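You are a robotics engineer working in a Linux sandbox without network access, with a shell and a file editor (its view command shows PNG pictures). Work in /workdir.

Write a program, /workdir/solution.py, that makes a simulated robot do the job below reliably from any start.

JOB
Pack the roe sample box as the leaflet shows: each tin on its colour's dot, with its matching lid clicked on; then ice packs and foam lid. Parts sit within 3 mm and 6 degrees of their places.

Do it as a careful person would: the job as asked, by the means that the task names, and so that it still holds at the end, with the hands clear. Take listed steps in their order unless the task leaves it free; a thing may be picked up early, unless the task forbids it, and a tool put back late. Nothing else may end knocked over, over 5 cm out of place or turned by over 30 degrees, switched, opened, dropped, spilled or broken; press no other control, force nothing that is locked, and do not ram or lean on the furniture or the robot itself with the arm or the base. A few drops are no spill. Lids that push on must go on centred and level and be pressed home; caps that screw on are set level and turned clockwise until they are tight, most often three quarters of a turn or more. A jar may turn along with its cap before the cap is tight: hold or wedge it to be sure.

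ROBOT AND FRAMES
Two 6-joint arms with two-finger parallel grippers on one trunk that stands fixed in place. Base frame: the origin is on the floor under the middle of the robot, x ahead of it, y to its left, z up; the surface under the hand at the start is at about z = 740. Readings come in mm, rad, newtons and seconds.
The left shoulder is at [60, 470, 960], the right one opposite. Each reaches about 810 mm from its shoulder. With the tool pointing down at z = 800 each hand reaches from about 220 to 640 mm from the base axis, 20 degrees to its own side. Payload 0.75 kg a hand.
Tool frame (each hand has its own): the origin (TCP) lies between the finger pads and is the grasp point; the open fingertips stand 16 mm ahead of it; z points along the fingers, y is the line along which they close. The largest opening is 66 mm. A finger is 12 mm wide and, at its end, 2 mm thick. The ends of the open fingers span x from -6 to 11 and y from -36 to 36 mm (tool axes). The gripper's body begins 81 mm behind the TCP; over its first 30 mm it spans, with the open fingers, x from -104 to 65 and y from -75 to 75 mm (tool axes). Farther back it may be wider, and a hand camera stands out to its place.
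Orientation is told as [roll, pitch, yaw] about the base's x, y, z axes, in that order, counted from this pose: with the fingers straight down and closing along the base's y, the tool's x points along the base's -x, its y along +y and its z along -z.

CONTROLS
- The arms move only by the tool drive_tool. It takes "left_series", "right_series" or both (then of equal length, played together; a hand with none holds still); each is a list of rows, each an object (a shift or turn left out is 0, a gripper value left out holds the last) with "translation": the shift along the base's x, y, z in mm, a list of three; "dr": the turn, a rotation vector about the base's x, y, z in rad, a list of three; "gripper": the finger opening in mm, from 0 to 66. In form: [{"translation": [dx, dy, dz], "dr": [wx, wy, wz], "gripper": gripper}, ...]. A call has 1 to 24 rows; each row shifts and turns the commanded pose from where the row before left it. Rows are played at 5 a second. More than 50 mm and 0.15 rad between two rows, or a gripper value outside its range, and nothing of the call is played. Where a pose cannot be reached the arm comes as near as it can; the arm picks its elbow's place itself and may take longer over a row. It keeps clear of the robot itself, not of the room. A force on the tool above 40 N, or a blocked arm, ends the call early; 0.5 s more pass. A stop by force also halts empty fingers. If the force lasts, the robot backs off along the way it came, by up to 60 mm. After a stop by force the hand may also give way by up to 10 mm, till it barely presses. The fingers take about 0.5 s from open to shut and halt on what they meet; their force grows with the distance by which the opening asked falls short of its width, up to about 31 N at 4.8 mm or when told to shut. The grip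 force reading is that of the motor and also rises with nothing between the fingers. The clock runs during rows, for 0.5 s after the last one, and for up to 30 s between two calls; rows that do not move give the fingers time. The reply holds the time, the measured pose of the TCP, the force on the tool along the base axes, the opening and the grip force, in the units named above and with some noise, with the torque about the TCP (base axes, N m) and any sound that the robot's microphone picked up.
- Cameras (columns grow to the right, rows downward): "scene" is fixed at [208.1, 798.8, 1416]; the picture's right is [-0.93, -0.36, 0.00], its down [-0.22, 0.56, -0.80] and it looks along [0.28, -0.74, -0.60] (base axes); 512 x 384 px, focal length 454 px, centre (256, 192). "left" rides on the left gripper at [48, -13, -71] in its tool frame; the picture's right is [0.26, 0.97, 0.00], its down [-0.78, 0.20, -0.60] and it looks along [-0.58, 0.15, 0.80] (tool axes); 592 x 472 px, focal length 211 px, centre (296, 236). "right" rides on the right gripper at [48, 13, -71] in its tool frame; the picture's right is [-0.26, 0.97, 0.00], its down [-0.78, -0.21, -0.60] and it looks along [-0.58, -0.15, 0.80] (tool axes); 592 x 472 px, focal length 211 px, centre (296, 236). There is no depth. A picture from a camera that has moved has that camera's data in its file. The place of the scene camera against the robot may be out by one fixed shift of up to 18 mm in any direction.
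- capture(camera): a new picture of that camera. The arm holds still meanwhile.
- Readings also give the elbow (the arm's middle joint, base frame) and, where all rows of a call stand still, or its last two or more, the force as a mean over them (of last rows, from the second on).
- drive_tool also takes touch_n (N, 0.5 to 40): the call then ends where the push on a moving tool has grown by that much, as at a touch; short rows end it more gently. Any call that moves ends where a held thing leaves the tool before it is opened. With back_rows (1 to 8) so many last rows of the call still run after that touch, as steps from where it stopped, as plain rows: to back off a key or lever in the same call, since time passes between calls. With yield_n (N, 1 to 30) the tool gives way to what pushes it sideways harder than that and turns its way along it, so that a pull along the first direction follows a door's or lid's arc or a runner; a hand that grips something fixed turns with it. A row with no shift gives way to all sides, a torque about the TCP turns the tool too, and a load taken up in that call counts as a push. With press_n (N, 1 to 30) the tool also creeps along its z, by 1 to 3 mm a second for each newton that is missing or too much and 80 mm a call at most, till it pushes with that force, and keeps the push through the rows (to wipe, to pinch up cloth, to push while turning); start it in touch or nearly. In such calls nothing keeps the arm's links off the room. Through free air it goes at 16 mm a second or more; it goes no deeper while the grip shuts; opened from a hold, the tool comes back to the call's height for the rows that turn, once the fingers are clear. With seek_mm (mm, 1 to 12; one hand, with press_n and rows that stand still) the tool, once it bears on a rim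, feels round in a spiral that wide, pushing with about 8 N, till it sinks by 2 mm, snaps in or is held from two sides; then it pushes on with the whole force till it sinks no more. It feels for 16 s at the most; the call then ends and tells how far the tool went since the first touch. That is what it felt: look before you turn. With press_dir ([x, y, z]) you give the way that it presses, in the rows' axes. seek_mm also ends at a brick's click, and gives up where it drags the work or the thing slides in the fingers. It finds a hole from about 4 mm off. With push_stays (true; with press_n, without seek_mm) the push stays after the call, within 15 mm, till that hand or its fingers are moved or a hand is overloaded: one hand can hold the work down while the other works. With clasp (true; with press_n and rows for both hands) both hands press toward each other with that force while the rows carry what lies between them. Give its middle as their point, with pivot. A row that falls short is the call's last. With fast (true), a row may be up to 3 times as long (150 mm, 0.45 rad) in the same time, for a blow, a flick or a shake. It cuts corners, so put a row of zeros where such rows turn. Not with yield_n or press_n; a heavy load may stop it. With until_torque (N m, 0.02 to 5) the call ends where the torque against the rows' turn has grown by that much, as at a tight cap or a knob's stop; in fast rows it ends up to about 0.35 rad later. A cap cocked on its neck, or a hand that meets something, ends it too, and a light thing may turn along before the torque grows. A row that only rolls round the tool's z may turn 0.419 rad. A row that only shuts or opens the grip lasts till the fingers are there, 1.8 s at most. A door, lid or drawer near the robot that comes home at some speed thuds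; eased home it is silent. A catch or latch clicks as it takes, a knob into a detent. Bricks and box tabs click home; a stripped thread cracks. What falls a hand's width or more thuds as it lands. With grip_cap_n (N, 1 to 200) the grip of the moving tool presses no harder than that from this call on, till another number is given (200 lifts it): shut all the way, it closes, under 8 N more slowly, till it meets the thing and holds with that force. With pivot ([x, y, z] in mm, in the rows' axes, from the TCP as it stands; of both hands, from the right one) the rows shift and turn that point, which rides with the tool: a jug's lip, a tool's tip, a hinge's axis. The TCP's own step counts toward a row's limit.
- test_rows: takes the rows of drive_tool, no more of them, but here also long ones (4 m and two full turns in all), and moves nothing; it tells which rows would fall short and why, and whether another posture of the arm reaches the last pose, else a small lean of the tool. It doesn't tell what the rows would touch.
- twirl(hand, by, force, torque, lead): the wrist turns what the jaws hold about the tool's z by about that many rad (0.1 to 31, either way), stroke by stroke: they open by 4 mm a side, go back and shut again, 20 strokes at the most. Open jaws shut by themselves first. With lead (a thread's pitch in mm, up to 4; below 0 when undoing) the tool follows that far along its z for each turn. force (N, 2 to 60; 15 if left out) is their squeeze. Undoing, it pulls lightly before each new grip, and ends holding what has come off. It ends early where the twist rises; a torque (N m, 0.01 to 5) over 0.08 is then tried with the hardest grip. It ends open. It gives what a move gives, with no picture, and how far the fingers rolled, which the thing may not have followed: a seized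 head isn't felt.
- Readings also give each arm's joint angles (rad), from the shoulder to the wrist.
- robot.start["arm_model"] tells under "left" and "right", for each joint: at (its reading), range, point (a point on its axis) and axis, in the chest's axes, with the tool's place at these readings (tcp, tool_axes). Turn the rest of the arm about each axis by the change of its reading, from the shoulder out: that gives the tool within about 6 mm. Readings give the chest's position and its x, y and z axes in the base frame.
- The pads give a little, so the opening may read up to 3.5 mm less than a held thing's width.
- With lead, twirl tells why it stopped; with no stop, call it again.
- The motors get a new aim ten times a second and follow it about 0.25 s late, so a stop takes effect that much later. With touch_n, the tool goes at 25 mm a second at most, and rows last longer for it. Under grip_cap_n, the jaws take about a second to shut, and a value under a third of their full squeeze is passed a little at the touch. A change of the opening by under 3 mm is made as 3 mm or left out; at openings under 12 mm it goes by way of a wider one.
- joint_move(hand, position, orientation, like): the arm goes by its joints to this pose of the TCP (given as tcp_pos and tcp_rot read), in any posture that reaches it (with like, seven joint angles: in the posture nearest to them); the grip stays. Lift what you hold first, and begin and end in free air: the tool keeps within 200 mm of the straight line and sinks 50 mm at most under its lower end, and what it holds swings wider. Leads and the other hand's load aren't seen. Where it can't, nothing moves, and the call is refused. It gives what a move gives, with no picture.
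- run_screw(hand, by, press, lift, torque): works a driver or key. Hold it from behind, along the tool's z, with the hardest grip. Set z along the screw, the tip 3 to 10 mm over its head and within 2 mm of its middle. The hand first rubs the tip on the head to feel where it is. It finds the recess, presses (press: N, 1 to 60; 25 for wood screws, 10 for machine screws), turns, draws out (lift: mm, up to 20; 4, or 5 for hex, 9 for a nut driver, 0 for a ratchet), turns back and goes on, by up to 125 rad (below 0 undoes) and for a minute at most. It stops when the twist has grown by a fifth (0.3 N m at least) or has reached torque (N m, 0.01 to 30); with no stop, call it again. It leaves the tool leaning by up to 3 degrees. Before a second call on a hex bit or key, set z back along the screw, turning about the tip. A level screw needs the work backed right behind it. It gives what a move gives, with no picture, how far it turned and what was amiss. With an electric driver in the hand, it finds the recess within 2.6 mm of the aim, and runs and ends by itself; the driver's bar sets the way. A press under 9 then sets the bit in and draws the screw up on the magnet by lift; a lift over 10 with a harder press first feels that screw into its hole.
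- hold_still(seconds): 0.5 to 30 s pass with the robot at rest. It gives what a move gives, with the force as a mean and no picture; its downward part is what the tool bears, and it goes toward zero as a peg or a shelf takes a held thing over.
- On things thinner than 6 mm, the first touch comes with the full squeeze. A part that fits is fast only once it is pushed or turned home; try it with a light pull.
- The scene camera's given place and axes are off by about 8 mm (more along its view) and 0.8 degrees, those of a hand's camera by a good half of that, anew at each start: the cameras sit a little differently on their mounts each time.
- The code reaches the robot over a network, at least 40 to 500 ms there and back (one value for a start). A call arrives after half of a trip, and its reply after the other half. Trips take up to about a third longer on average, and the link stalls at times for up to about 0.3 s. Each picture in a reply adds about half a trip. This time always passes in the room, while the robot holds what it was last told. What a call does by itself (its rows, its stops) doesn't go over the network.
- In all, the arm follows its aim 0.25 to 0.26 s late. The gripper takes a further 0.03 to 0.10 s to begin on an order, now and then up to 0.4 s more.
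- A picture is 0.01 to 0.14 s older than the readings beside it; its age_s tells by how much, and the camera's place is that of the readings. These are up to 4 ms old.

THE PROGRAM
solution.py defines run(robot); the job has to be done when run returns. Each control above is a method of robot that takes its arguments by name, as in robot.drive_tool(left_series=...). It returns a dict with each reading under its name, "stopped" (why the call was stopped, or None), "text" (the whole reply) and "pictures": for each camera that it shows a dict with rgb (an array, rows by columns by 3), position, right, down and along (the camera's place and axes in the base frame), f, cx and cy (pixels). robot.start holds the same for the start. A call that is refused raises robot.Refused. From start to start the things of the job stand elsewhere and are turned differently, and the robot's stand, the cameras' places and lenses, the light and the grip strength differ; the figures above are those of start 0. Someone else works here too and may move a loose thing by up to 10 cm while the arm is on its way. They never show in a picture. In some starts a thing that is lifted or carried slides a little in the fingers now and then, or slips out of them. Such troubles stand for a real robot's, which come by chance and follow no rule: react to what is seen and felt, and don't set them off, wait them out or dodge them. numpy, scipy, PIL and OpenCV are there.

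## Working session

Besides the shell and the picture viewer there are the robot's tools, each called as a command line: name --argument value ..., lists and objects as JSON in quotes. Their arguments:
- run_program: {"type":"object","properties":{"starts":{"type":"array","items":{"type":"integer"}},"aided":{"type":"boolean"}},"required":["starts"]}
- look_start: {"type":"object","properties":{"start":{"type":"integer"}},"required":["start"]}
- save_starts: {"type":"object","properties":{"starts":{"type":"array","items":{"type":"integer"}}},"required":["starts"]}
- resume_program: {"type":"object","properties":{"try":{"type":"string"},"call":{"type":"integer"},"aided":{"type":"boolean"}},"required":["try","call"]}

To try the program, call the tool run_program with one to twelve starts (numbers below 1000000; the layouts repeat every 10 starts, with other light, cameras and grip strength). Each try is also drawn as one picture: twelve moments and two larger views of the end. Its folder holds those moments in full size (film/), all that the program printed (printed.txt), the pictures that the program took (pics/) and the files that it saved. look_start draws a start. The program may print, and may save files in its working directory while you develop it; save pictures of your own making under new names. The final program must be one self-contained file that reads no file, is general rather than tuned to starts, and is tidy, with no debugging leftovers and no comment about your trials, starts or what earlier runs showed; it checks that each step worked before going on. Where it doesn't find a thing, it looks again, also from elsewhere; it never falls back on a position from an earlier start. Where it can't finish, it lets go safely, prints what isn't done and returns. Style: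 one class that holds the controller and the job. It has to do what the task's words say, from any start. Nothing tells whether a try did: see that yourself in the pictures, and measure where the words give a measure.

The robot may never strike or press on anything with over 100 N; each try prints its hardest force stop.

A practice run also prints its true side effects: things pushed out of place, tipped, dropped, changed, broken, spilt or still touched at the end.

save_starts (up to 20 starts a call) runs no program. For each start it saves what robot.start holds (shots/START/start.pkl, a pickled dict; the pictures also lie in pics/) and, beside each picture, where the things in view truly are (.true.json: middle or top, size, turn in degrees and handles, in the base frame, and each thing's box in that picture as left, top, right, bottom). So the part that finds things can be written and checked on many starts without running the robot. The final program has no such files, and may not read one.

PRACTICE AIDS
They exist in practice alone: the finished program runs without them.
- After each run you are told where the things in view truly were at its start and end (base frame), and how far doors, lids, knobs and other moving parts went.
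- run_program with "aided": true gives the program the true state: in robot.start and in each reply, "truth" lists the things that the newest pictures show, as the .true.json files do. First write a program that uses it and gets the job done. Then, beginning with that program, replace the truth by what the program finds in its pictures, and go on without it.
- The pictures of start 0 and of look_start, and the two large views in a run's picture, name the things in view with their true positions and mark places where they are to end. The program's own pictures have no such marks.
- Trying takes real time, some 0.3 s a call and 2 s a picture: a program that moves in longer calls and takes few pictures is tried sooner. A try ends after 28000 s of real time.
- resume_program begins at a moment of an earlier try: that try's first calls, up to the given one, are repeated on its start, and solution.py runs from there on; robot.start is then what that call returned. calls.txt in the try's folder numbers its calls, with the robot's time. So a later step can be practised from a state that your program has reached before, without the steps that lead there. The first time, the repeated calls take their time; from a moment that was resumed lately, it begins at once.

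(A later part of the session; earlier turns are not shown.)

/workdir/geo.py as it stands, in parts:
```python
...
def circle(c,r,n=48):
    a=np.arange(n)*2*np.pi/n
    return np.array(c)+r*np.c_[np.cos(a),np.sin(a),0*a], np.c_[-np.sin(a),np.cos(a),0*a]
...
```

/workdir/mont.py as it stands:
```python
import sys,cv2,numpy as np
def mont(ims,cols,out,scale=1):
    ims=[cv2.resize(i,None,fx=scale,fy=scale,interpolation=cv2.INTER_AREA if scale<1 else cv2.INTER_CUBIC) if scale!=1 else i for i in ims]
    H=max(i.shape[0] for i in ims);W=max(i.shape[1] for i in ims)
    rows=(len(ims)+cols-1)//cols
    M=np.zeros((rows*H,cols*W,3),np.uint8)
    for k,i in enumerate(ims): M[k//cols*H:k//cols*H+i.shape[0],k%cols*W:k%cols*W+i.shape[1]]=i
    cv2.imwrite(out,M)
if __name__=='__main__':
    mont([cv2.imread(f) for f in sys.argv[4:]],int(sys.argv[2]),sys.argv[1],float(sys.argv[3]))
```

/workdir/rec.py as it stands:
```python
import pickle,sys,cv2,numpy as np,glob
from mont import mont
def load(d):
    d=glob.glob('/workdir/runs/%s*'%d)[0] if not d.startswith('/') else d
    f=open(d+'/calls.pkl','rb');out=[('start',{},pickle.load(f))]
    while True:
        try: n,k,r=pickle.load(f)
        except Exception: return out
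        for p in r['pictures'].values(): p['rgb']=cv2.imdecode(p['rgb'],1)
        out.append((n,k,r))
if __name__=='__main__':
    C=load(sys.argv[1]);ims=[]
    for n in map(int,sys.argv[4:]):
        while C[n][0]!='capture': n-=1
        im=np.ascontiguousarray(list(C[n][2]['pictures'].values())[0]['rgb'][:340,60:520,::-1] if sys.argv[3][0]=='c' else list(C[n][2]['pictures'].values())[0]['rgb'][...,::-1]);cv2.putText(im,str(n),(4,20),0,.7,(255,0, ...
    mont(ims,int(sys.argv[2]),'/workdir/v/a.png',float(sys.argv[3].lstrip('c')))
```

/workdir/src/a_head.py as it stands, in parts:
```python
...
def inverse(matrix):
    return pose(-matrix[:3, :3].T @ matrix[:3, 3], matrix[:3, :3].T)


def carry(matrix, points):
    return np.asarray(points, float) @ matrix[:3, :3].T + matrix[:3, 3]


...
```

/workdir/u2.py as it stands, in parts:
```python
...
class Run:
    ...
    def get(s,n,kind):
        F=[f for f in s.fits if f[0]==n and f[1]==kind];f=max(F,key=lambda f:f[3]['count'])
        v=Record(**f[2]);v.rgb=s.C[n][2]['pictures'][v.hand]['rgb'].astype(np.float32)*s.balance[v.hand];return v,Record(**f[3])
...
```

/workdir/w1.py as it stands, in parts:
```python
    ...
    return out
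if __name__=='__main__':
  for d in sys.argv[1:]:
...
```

View /workdir/v/a.png

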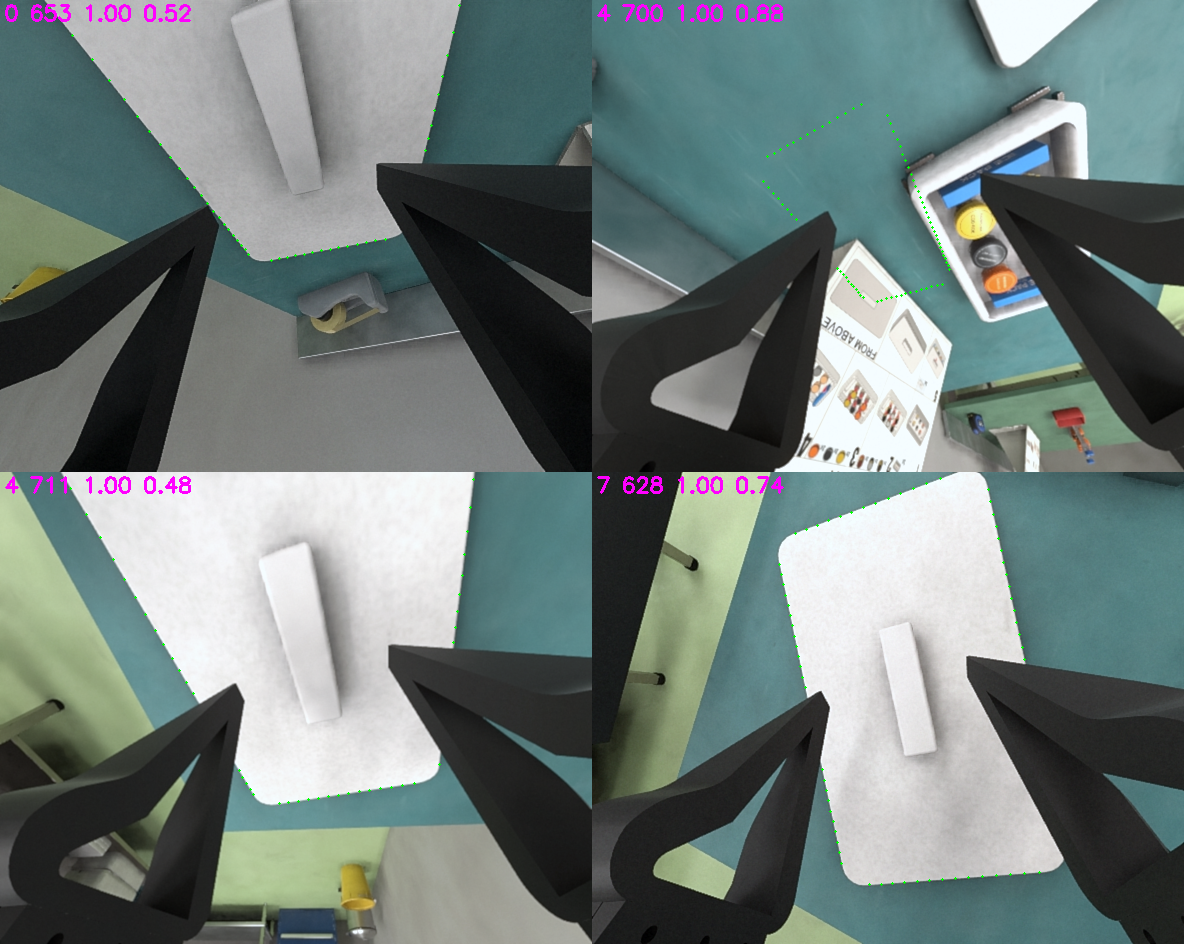

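```bash
cd /workdir && python3 - <<'E'
from rec import load
C=load('015_start4')
for n in range(713,721): print(n,C[n][0],C[n][2].get('right_opening'),C[n][2].get('right_tcp_pos'),C[n][2].get('right_wrist_force'))
E
```

```text
713 capture None None None
714 drive_tool 49.9 [386.4, -686.0, 806.3] [1.2, 0.0, 4.6]
715 drive_tool 49.9 [386.5, -686.6, 797.8] [1.9, -0.9, 4.4]
716 drive_tool 49.9 [386.7, -686.8, 787.3] [1.7, -1.4, 4.2]
717 drive_tool 49.9 [386.5, -686.7, 784.7] [2.6, -2.2, 4.7]
718 drive_tool 24.1 [386.7, -685.6, 783.7] [2.5, -2.2, 5.6]
719 drive_tool 50.2 [387.0, -685.1, 783.7] [3.1, -1.8, -0.4]
720 drive_tool 50.2 [482.8, -534.6, 874.4] [-12.0, 2.0, 0.1]
```

```bash
cd /workdir && export OMP_NUM_THREADS=1 && cat > u3.py <<'E'
from u2 import *
R=Run('015_start7');v,o=R.get(628,'cover')
for px in ((880,626),(912,622),(936,751),(905,755)):
    d=v.camera[:3,:3]@np.r_[(np.array(px)-[592,472]-v.centre)/v.f,1];P=v.camera[:3,3]+d*(784-v.camera[2,3])/d[2];print(carry(inverse(o.pose),P))
E
python3 u3.py; awk '$1>=79 && $1<=91' runs/015_start4/log.txt | cut -c1-170;  awk '$1>=445 && $1<=499' runs/015_start4/log.txt | cut -c1-170
```

```text
[-51.17 -10.09  44.26]
[-47.65  13.82  44.28]
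[49.38 11.43 43.9 ]
[ 48.42 -11.81  43.87]
79 pick 
79   choose_thing tin yellow [282.  15.] right cost 1.5 tilt 5
84 look_round [282.46  14.66 740.  ]
91 pick RAISED RuntimeError('it was not where it had been seen')
91 recover RuntimeError('it was not where it had been seen')
91 pick 
91   choose_thing tin yellow [283. -43.] right cost 1.4 tilt 0
445   learn lid 0.79/119/1.00 sur 1.2 step [ 0.2 -0.   0.4 -0.3  0.3 -0.8]
447   learn lid 0.76/114/1.00 sur 1.1 step [-0.4 -0.6  0.9 -0.1  0.1 -0.7]
450   lower True [ 0.1  0.2 -0.2 -0.2  0.1  0.2] F[-14. -14.   6.] op66.1  
451   pick held [ 5.2 -0.  19.1] op 51.3
451 insert lid [ 0. 35.] right
453   align True box 0.83/55 held 0.70/92 rel(rad,tan,z) [13.2 10.9 62.1] lean 1.8 yaw 60.0 inhand [ 4.7 -0.  18.6] est-true [0.4 0.  0.1]
455   align False box 0.67/33 held 0.72/95 rel(rad,tan,z) [ 8.  10.6 43. ] lean 0.7 yaw 59.8 inhand [ 4.6  0.  18.7] est-true [ 0.7 -0.2  0. ]
456   sink [-1.6  1.2 -0.1  0.4 -0.5 -0.2] F[2. 2. 3.] op51.3  
457   sink [ 0.1 -0.2  0.8  0.4 -0.5 -0.2] F[2. 2. 5.] op51.3  
458   sink [-0.2  0.5 -0.5  0.4 -0.5 -0.2] F[1. 2. 4.] op51.3  
459   align False box 0.65/24 held 0.77/102 rel(rad,tan,z) [ 3.1  3.4 20.9] lean 0.8 yaw 59.8 inhand [ 4.9  0.1 18.3] est-true [ 0.8  0.3 -0.1]
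460   sink [-0.2 -0.4 -0.5  0.6 -0.4 -0.3] F[1. 2. 4.] op51.3  
461   sink [ 0.3 -0.   0.8  0.6 -0.4 -0.3] F[2. 2. 5.] op51.3  
462   sink [ 0.6  0.2  0.   0.6 -0.4 -0.3] F[2. 2. 4.] op51.3  
463   align False box 0.74/35 held 0.73/97 rel(rad,tan,z) [ 1.1 -0.4 11.7] lean 0.8 yaw 59.8 inhand [ 4.9  0.1 18.3] est-true [0.2 0.1 0.7]
464   sink [-0.7 -0.7  0.2  0.6 -0.5 -0.3] F[2. 2. 3.] op51.3  
465   sink [ 0.2  0.2  2.2  0.5 -0.6  0.3] F[0. 2. 7.] op51.3  
465   insert True
468   sight_seated box 0.76/55 top 0.66/99 [ 2.8  1.6  0.8 -0.7  0.3  0. ] est-true [ 1.6 -1.6 -0.2]
474   lower True [-0.6  0.2 -0.7  1.4 -1.4 -1. ] F[2. 1. 4.] op60.3  
475 recover RuntimeError('it did not sit well')
475 insert lid [ 0. 35.] right
477   align True box 0.93/55 held 0.69/90 rel(rad,tan,z) [14.6 16.  57.3] lean 1.1 yaw 60.3 inhand [ 4.5 -0.1 16.7] est-true [ 1.6 -1.6 -0.7]
479   align False box 0.89/41 held 0.70/93 rel(rad,tan,z) [ 8.2  8.5 41. ] lean 0.5 yaw 60.1 inhand [ 4.4 -0.2 16.6] est-true [ 0.6 -2.1  0. ]
480   sink [-0.7  0.5  0.8 -0.4  0.3  0.2] F[2. 1. 5.] op51.3  
481   sink [ 1.3 -0.7  0.1 -0.3  0.3  0.1] F[2. 2. 5.] op51.3  
482   sink [-0.4 -0.7  0.  -0.4  0.2 -0. ] F[2. 2. 3.] op51.3  
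483   align False box 0.68/23 held 0.73/96 rel(rad,tan,z) [ 2.7  2.2 21.3] lean 0.4 yaw 60.1 inhand [ 4.7 -0.1 16.3] est-true [ 0.8 -2.  -0.7]
484   sink [-0.5  0.2  0.9 -0.2  0.4  0.1] F[1. 2. 5.] op51.3  
485   sink [-0.2  0.7 -0.6 -0.2  0.3  0.1] F[2. 2. 4.] op51.3  
486   sink [-0.1 -0.7 -0.3 -0.2  0.3  0.1] F[1. 2. 4.] op51.3  
487   align False box 0.91/40 held 0.67/88 rel(rad,tan,z) [ 0.3 -1.1 11.5] lean 0.4 yaw 60.1 inhand [ 4.8 -0.  16.2] est-true [ 0.7 -1.8 -0.5]
488   sink [-0.7 -1.8  0.6 -0.2  0.4 -0.1] F[1. 1. 4.] op51.3  
489   sink [ 0.  -0.3  1.7 -0.2  0.3 -0. ] F[-2. -1.  6.] op51.3  
489   insert True
492   sight_seated box 0.71/49 top 0.66/99 [ 2.7  0.5  0.9 -0.7  0.4 -0. ] est-true [ 1.5 -1.6 -0.1]
492 press 
496   creep [-5.1  6.6 27.4] F[ 4.  3. 12.] op0.0  
497   play F[ 6.  5. 21.] op0.0  heard: snap
497   creep [-8.1  9.9 25.5] F[ 6.  5. 21.] op0.0  heard: snap
498   creep [-6.6  6.  27.1] F[-8. -5.  5.] op0.0  
499   press True
499 pick 
499   choose_thing lid orange [361. 232.] left cost 13.2 tilt 15
```

```bash
cd /workdir && awk '$1>=585 && $1<=644' runs/015_start0/log.txt | cut -c1-170 | grep -v "learn\|sink"; grep -h snap runs/015*/log.txt | grep creep | cut -c1-100; grep -h "sight_seated" runs/015*/log.txt | cut -c1-130 | awk '$1<700' | head -50
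```

```text
592   lower True [-0.6  0.5  1.5 -0.2  0.3  0. ] F[-2. -1.  5.] op43.9  
593   pick held [-0.2 -0.  48.3] op 19.2
593 insert pack [122.   0.] right
596   align False box 1.00/19 held 0.86/57 rel(rad,tan,z) [ 6.1 16.2 59.5] lean 0.6 yaw 0.0 inhand [-0.8 -0.1 48.7] est-true [ 0.7 -0.  -1.5]
598   align False box 1.00/18 held 0.83/57 rel(rad,tan,z) [ 4.3  8.4 40.7] lean 0.3 yaw -0.3 inhand [-2.1 -0.4 48.5] est-true [ 2.4  0.4 -1.3]
600   align False box 1.00/17 held 0.73/67 rel(rad,tan,z) [ 1.6  7.1 35.3] lean 1.3 yaw -0.1 inhand [-2.3 -0.4 48.8] est-true [ 2.7 -0.1 -1.7]
604   align False box 1.00/22 held 0.89/73 rel(rad,tan,z) [ 1.8  1.7 24.4] lean 0.6 yaw 0.2 inhand [-2.4 -0.5 48.9] est-true [ 3.7  0.4 -1.6]
608   align False box 0.94/32 held 0.93/62 rel(rad,tan,z) [-1.  -1.  12.1] lean 0.4 yaw 0.3 inhand [-2.  -0.5 48.9] est-true [ 2.6  0.6 -1.9]
611   insert True
614   sight_seated box 1.00/25 top 0.89/56 [ 0.6 -2.4 -1.4 -0.6  0.8  0.1] est-true [-0.4 -0.6 -1.4]
614 pick 
614   choose_thing pack None [429. 147.] left cost 5.5 tilt 25
625   lower True [ 1.1  1.3  1.3 -0.2 -0.2  0.1] F[ 1. -2.  4.] op43.9  
626   pick held [14.7 -0.  44.4] op 19.2
626 insert pack [-122.    0.] left
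629   align True box 0.96/54 held 0.92/61 rel(rad,tan,z) [  3.6 -12.8  59.1] lean 0.3 yaw 0.0 inhand [14.5 -0.1 45.3] est-true [ 0.9 -0.4 -0.9]
631   align False box 0.75/30 held 0.97/64 rel(rad,tan,z) [ 1.1 -8.7 36.8] lean 0.2 yaw -0.2 inhand [14.5 -0.1 45.5] est-true [ 1.2  0.2 -1.2]
635   align False box 0.75/24 held 0.98/65 rel(rad,tan,z) [ 0.3 -3.4 22. ] lean 0.5 yaw 0.2 inhand [14.5 -0.1 45.4] est-true [ 0.6 -0.6 -1. ]
639   align False box 0.75/27 held 1.00/66 rel(rad,tan,z) [-1.3 -0.8 13.2] lean 0.3 yaw 0.3 inhand [14.5 -0.2 45.3] est-true [ 0.3 -0.6 -0.8]
641   insert True
644   sight_seated box 0.84/36 top 1.00/44 [-1.4 -0.7 -1.2 -0.4 -0.7  0.4] est-true [ 0.1  1.4 -1.2]
644 pick 
644   choose_thing cover None [ 524. -495.] right cost 1.9 tilt 15
358   creep [ 0.6  0.1 29.2] F[ 9.  6. 24.] op0.0  heard: snap
395   creep [ 3.3  1.1 28.6] F[ 8.  8. 23.] op0.0  heard: snap
432   creep [-3.8  0.3 28. ] F[  8. -11.  18.] op0.0  heard: snap
469   creep [-7.   2.7 26.4] F[  7. -11.  19.] op0.0  heard: snap
580   creep [ 1.1  0.2 28.6] F[ 2.  2. 21.] op0.0  heard: snap
341   creep [-0.1 -0.8 28.4] F[ 6.  2. 22.] op0.0  heard: snap
377   creep [ 2.9  0.7 29. ] F[ 6.  1. 22.] op0.0  heard: snap
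497   creep [-8.1  9.9 25.5] F[ 6.  5. 21.] op0.0  heard: snap
557   creep [-1.2 -0.5 28.9] F[ 6.  3. 25.] op0.0  heard: snap
327   creep [ 0.1 -1.8 29.7] F[ 11. -10.  24.] op0.0  heard: snap
362   creep [-2.4  1.7 28.1] F[ 11. -10.  18.] op0.0  heard: snap
398   creep [-8.6  3.4 27. ] F[ 11. -11.  19.] op0.0  heard: snap
434   creep [-5.3  3.1 28.2] F[ 10. -14.  18.] op0.0  heard: snap
493   creep [ 3.5  2.  29.1] F[ 8.  7. 21.] op0.0  heard: snap
552   creep [ 0.3 -0.2 28.9] F[10.  7. 23.] op0.0  heard: snap
107   sight_seated box 0.94/329 top 0.90/70 [-0.9  1.1 -0.   0.5  0.4 -0. ] est-true [ 0.1 -0.1 -0. ]
137   sight_seated box 0.91/268 top 0.90/70 [ 0.2  0.9  0.  -0.1 -0.2 -0. ] est-true [ 0.2 -0.3  0. ]
171   sight_seated box 0.88/85 top 0.83/65 [ 0.7 -0.4  0.4 -0.1 -0.4  0. ] est-true [-0.7  0.2  0.4]
221   sight_seated box 0.94/203 top 0.85/66 [ 0.2 -1.8  4.5 -2.7 -0.3  0. ] est-true [-1.9 -0.2  4.5]
271   sight_seated box 0.93/164 top 0.95/74 [-0.7  1.2 -0.6  0.2  0.4 -0. ] est-true [ 1.2  0.7 -0.6]
323   sight_seated box 1.00/56 top 0.95/74 [ 0.   0.5 -0.4 -0.2  0.1 -0. ] est-true [ 0.5  0.  -0.4]
352   sight_seated box 0.90/69 top 0.95/142 [ 0.3  0.   2.4 -0.5 -0.1 -0. ] est-true [-0.6 -0.1  1.4]
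389   sight_seated box 0.90/81 top 0.78/117 [ 0.7 -0.1  1.7 -1.  -0.2  0. ] est-true [-0.1  0.2  0.7]
427   sight_seated box 0.75/99 top 0.89/133 [ 0.5  0.4  2.5 -0.3  0.5  0. ] est-true [0.3 0.5 1.5]
464   sight_seated box 0.58/45 top 0.83/125 [-0.6 -0.2  2.1 -0.4 -0.1  0. ] est-true [-0.3 -0.3  1.1]
522   sight_seated box 1.00/51 top 0.86/129 [-0.2  1.   1.9 -0.7 -0.5  0. ] est-true [-0.   0.2  0.9]
574   sight_seated box 0.85/111 top 0.98/147 [ 0.2  0.5  2.1 -0.5 -0.3 -0. ] est-true [ 0.4 -0.2  1.1]
614   sight_seated box 1.00/25 top 0.89/56 [ 0.6 -2.4 -1.4 -0.6  0.8  0.1] est-true [-0.4 -0.6 -1.4]
644   sight_seated box 0.84/36 top 1.00/44 [-1.4 -0.7 -1.2 -0.4 -0.7  0.4] est-true [ 0.1  1.4 -1.2]
121   sight_seated box 0.99/338 top 0.74/58 [-0.1 -0.3  1.9 -1.7  0.2  0. ] est-true [-1.3  0.1  1.9]
150   sight_seated box 0.97/222 top 0.87/68 [-0.5  0.5  0.1  0.1  0.8  0. ] est-true [-0.5  0.5  0.1]
178   sight_seated box 0.97/211 top 0.88/69 [ 0.4  0.7 -0.9 -0.6 -0.  -0. ] est-true [ 0.7 -0.4 -0.9]
206   sight_seated box 0.82/210 top 0.91/71 [-0.9 -0.3  0.4 -0.6 -0.  -0. ] est-true [0.1 0.1 0.4]
257   sight_seated box 0.94/125 top 0.82/64 [ 0.3  0.5  1.5  0.4 -0.2  0. ] est-true [-0.8 -0.4  1.5]
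306   sight_seated box 0.96/141 top 0.94/73 [-0.6  0.8 -1.2  0.1  0.1  0. ] est-true [ 0.8  0.7 -1.2]
335   sight_seated box 0.98/154 top 0.81/122 [ 0.  -0.2  1.5 -0.8 -0.2  0. ] est-true [0.8 0.1 0.5]
371   sight_seated box 0.97/84 top 0.93/139 [-0.2  0.9  2.4 -0.4  0.  -0. ] est-true [-0.2  0.1  1.4]
408   sight_seated box 0.92/119 top 0.95/143 [-0.9 -0.6  1.5 -0.7  0.  -0. ] est-true [ 0.4 -0.1  0.5]
438   sight_seated box 0.99/88 top 0.85/128 [ 0.7 -0.2  2.1  0.1 -0.4 -0. ] est-true [ 1.  -0.8  1.1]
468   sight_seated box 0.76/55 top 0.66/99 [ 2.8  1.6  0.8 -0.7  0.3  0. ] est-true [ 1.6 -1.6 -0.2]
492   sight_seated box 0.71/49 top 0.66/99 [ 2.7  0.5  0.9 -0.7  0.4 -0. ] est-true [ 1.5 -1.6 -0.1]
551   sight_seated box 0.99/91 top 0.93/139 [-0.5  0.7  2.5 -0.4 -0.4  0. ] est-true [-0.1 -0.6  1.5]
589   sight_seated box 1.00/26 top 0.95/84 [ 0.3  0.7 -0.8  0.3  0.1 -0.3] est-true [ 0.5 -0.3 -0.8]
619   sight_seated box 0.92/33 top 0.90/79 [-0.7  1.  -0.9 -0.1  0.8 -0.2] est-true [ 1.9 -0.3 -0.9]
106   sight_seated box 0.93/346 top 0.95/74 [-0.3  0.2  0.5 -0.2 -0.1  0. ] est-true [ 0.3 -0.1  0.5]
136   sight_seated box 0.91/325 top 0.87/68 [ 0.1  1.4 -0.4  0.3  0.   0. ] est-true [ 1.3 -0.6 -0.4]
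164   sight_seated box 0.94/237 top 0.95/74 [ 0.5  0.8 -0.7  0.4 -0.2  0. ] est-true [ 0.8 -1.3 -0.7]
192   sight_seated box 0.94/133 top 0.88/69 [ 2.7 -0.  -0.5  0.3  0.5  0. ] est-true [-0.1 -1.7 -0.5]
242   sight_seated box 0.84/172 top 0.82/64 [-0.3  0.1  1.3 -0.   1.5 -0. ] est-true [-1.1  0.9  1.3]
292   sight_seated box 0.89/78 top 0.87/68 [ 0.2 -0.4  0.4  0.1  1.1 -0. ] est-true [-0.4 -0.7  0.4]
321   sight_seated box 0.74/87 top 0.79/119 [-0.5  0.7  2.4 -0.2  0.4 -0. ] est-true [ 0.7 -0.   1.4]
357   sight_seated box 0.76/74 top 0.79/118 [ 0.2  0.6  1.5 -0.7  0.3 -0. ] est-true [ 0.5 -0.7  0.5]
393   sight_seated box 0.75/56 top 0.80/120 [ 0.9  1.3  1.3 -0.6  0.   0. ] est-true [ 0.3 -2.5  0.3]
429   sight_seated box 0.75/93 top 0.79/118 [-0.5  0.2  1.8 -0.1 -0.2 -0. ] est-true [0.2 0.9 0.8]
487   sight_seated box 0.77/109 top 0.89/133 [-0.7  0.1  2.5 -0.6 -0.2  0. ] est-true [-1.8  0.2  1.5]
546   sight_seated box 0.95/84 top 0.93/140 [-0.1  0.2  2.3 -0.5 -0.3  0. ] est-true [-0.7 -0.4  1.3]
585   sight_seated box 0.85/28 top 0.98/65 [ 0.  -0.2  1.3 -1.8 -0.6 -1. ] est-true [-2.8 -0.   1.3]
618   sight_seated box 0.79/37 top 0.98/51 [-0.1  0.5 -0.7 -0.5 -0.2  0.6] est-true [ 2.9  0.1 -0.7]
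```

```bash
cd /workdir && awk '$1>=402 && $1<=408 || $1>=432 && $1<=438' runs/015_start4/log.txt | cut -c1-170; awk '$1>=516 && $1<=522' runs/015_start0/log.txt | cut -c1-170; python3 - <<'E'
from rec import load
C=load('015_start4')
for n,c in enumerate(C):
    L=[l for l in c[2]['text'].split('\n') if 'snap' in l or 'heard' in l]
    if L: print(n,c[0],L)
for n in (335,343,371,379,408,438,468,499,551,559,589,619,649):
    while not C[n][2].get('truth'): n+=1
    T=C[n][2]['truth'];T=T['things'] if isinstance(T,dict) else T
    print(n,[(t['name'][0],t['centre'][:2],t['centre'][2],t['foot_top_z'],t['tilt']) for t in T if 'tin lid' in t['name'] and t['centre'][2]>770 and n in(408,438,559,649)])
E
```

```text
402   sink [ 0.1 -0.4  0.6  0.1 -0.5  0.1] F[3. 0. 4.] op51.6  
403   align True box 0.79/69 held 0.77/103 rel(rad,tan,z) [-1.   0.4 11.3] lean 0.3 yaw -59.8 inhand [-0.4 -0.  20.1] est-true [ 0.  -0.1  1.3]
404   sink [-0.6  0.4  0.9 -0.1 -0.2  0.1] F[-0. -0.  4.] op51.6  
405   sink [ 0.8  0.6  2.6  0.1 -0.5 -0. ] F[2. 1. 7.] op51.6  
405   insert True
406   play F[6. 3. 0.] op59.7  heard: snap
408   sight_seated box 0.92/119 top 0.95/143 [-0.9 -0.6  1.5 -0.7  0.  -0. ] est-true [ 0.4 -0.1  0.5]
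408 pick 
408   choose_thing lid yellow [244. 113.] right cost 4.8 tilt 30
432   sink [ 0.8  0.6  0.7 -0.2 -0.5  0.1] F[ 3. -0.  4.] op51.0  
433   align True box 0.85/67 held 0.92/121 rel(rad,tan,z) [ 0.4 -0.5 11.8] lean 0.5 yaw 45.1 inhand [ 2.   0.1 18.3] est-true [ 1.5 -0.4  0.8]
434   sink [ 0.3 -0.2  1.2 -0.1 -0.6  0.2] F[2. 1. 4.] op51.0  
435   sink [ 0.1  0.3  2.4 -0.1 -0.5 -0.2] F[ 1. -0.  8.] op51.0  
435   insert True
436   play F[4. 1. 1.] op60.0  heard: snap
438   sight_seated box 0.99/88 top 0.85/128 [ 0.7 -0.2  2.1  0.1 -0.4 -0. ] est-true [ 1.  -0.8  1.1]
438 pick 
438   choose_thing lid black [577.  18.] right cost 5.8 tilt 45
516   sink [ 0.2 -0.9 -1.  -0.8  0.5  0.5] F[-13.  -9.   2.] op51.1  
517   align False box 0.94/31 held 0.80/102 rel(rad,tan,z) [ 0.4 -1.1 10.1] lean 0.9 yaw -44.4 inhand [ 2.8 -0.  19. ] est-true [-0.  -0.5  1.1]
518   sink [ 0.4 -0.4  2.1 -0.5  0.6  0.4] F[-5. -3.  5.] op51.1  
519   sink [ 1.1  0.8  3.1 -0.3  0.4 -0. ] F[-1. -1.  6.] op51.1  
519   insert True
520   play F[-9. -6.  2.] op60.1  heard: snap
522   sight_seated box 1.00/51 top 0.86/129 [-0.2  1.   1.9 -0.7 -0.5  0. ] est-true [-0.   0.2  0.9]
522 pick 
522   choose_thing lid yellow [398. 350.] left cost 13.3 tilt 15
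341 drive_tool ['heard: snap']
377 drive_tool ['heard: snap']
406 drive_tool ['heard: snap']
436 drive_tool ['heard: snap']
497 drive_tool ['heard: snap']
557 drive_tool ['heard: snap']
335 []
343 []
371 []
379 []
408 [('o', [461.0, -229.0], 785.0, [779.0, 792.0], 0), ('b', [461.0, -300.0], 784.0, [778.0, 790.0], 0), ('y', [532.0, -370.0], 784.0, [778.0, 790.0], 0)]
438 [('o', [461.0, -229.0], 785.0, [779.0, 792.0], 0), ('b', [461.0, -300.0], 784.0, [778.0, 790.0], 0), ('y', [461.0, -370.0], 785.0, [779.0, 792.0], 0), ('y', [532.0, -370.0], 784.0, [778.0, 790.0], 0)]
468 []
499 []
551 []
559 [('o', [532.0, -230.0], 784.0, [778.0, 790.0], 0), ('o', [461.0, -229.0], 785.0, [779.0, 792.0], 0), ('b', [531.0, -300.0], 784.0, [778.0, 790.0], 0), ('b', [461.0, -300.0], 784.0, [778.0, 790.0], 0), ('y', [461.0, -370.0], 785.0, [779.0, 792.0], 0), ('y', [532.0, -370.0], 784.0, [778.0, 790.0], 0)]
589 []
619 []
649 [('o', [461.0, -229.0], 785.0, [779.0, 792.0], 0), ('b', [531.0, -300.0], 784.0, [778.0, 790.0], 0), ('b', [461.0, -300.0], 784.0, [778.0, 790.0], 0), ('y', [461.0, -370.0], 785.0, [779.0, 792.0], 0), ('y', [532.0, -370.0], 784.0, [778.0, 790.0], 0)]
```

```bash
cd /workdir && export OMP_NUM_THREADS=1 && cat > u3.py <<'E'
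from u2 import *
def show(R,n,kinds):
    im=None
    for kind in kinds:
        try: v,o=R.get(n,kind)
        except ValueError: continue
        if im is None: im=np.ascontiguousarray(np.clip(v.rgb[...,::-1],0,255).astype(np.uint8));cv2.putText(im,str(n),(4,20),0,.7,(255,0,255),2)
        if hasattr(o,'pixels'):
            for p,k in zip(o.pixels,o.good): cv2.circle(im,tuple(p.round().astype(int).tolist()),2 if kind=='box' else 1,(0,200,0) if k else (0,0,255),-1)
    return im
if __name__=='__main__':
    ims=[];R=None
    for a in sys.argv[1:]:
        if '_' in a: R=Run(a)
        else: ims.append(show(R,int(a),{f[1] for f in R.fits if f[0]==int(a)}))
    mont(ims,2,'v/a.png',1)
E
python3 u3.py 015_start0 596 608 639 015_start4 463
```

```text
(no output)
```

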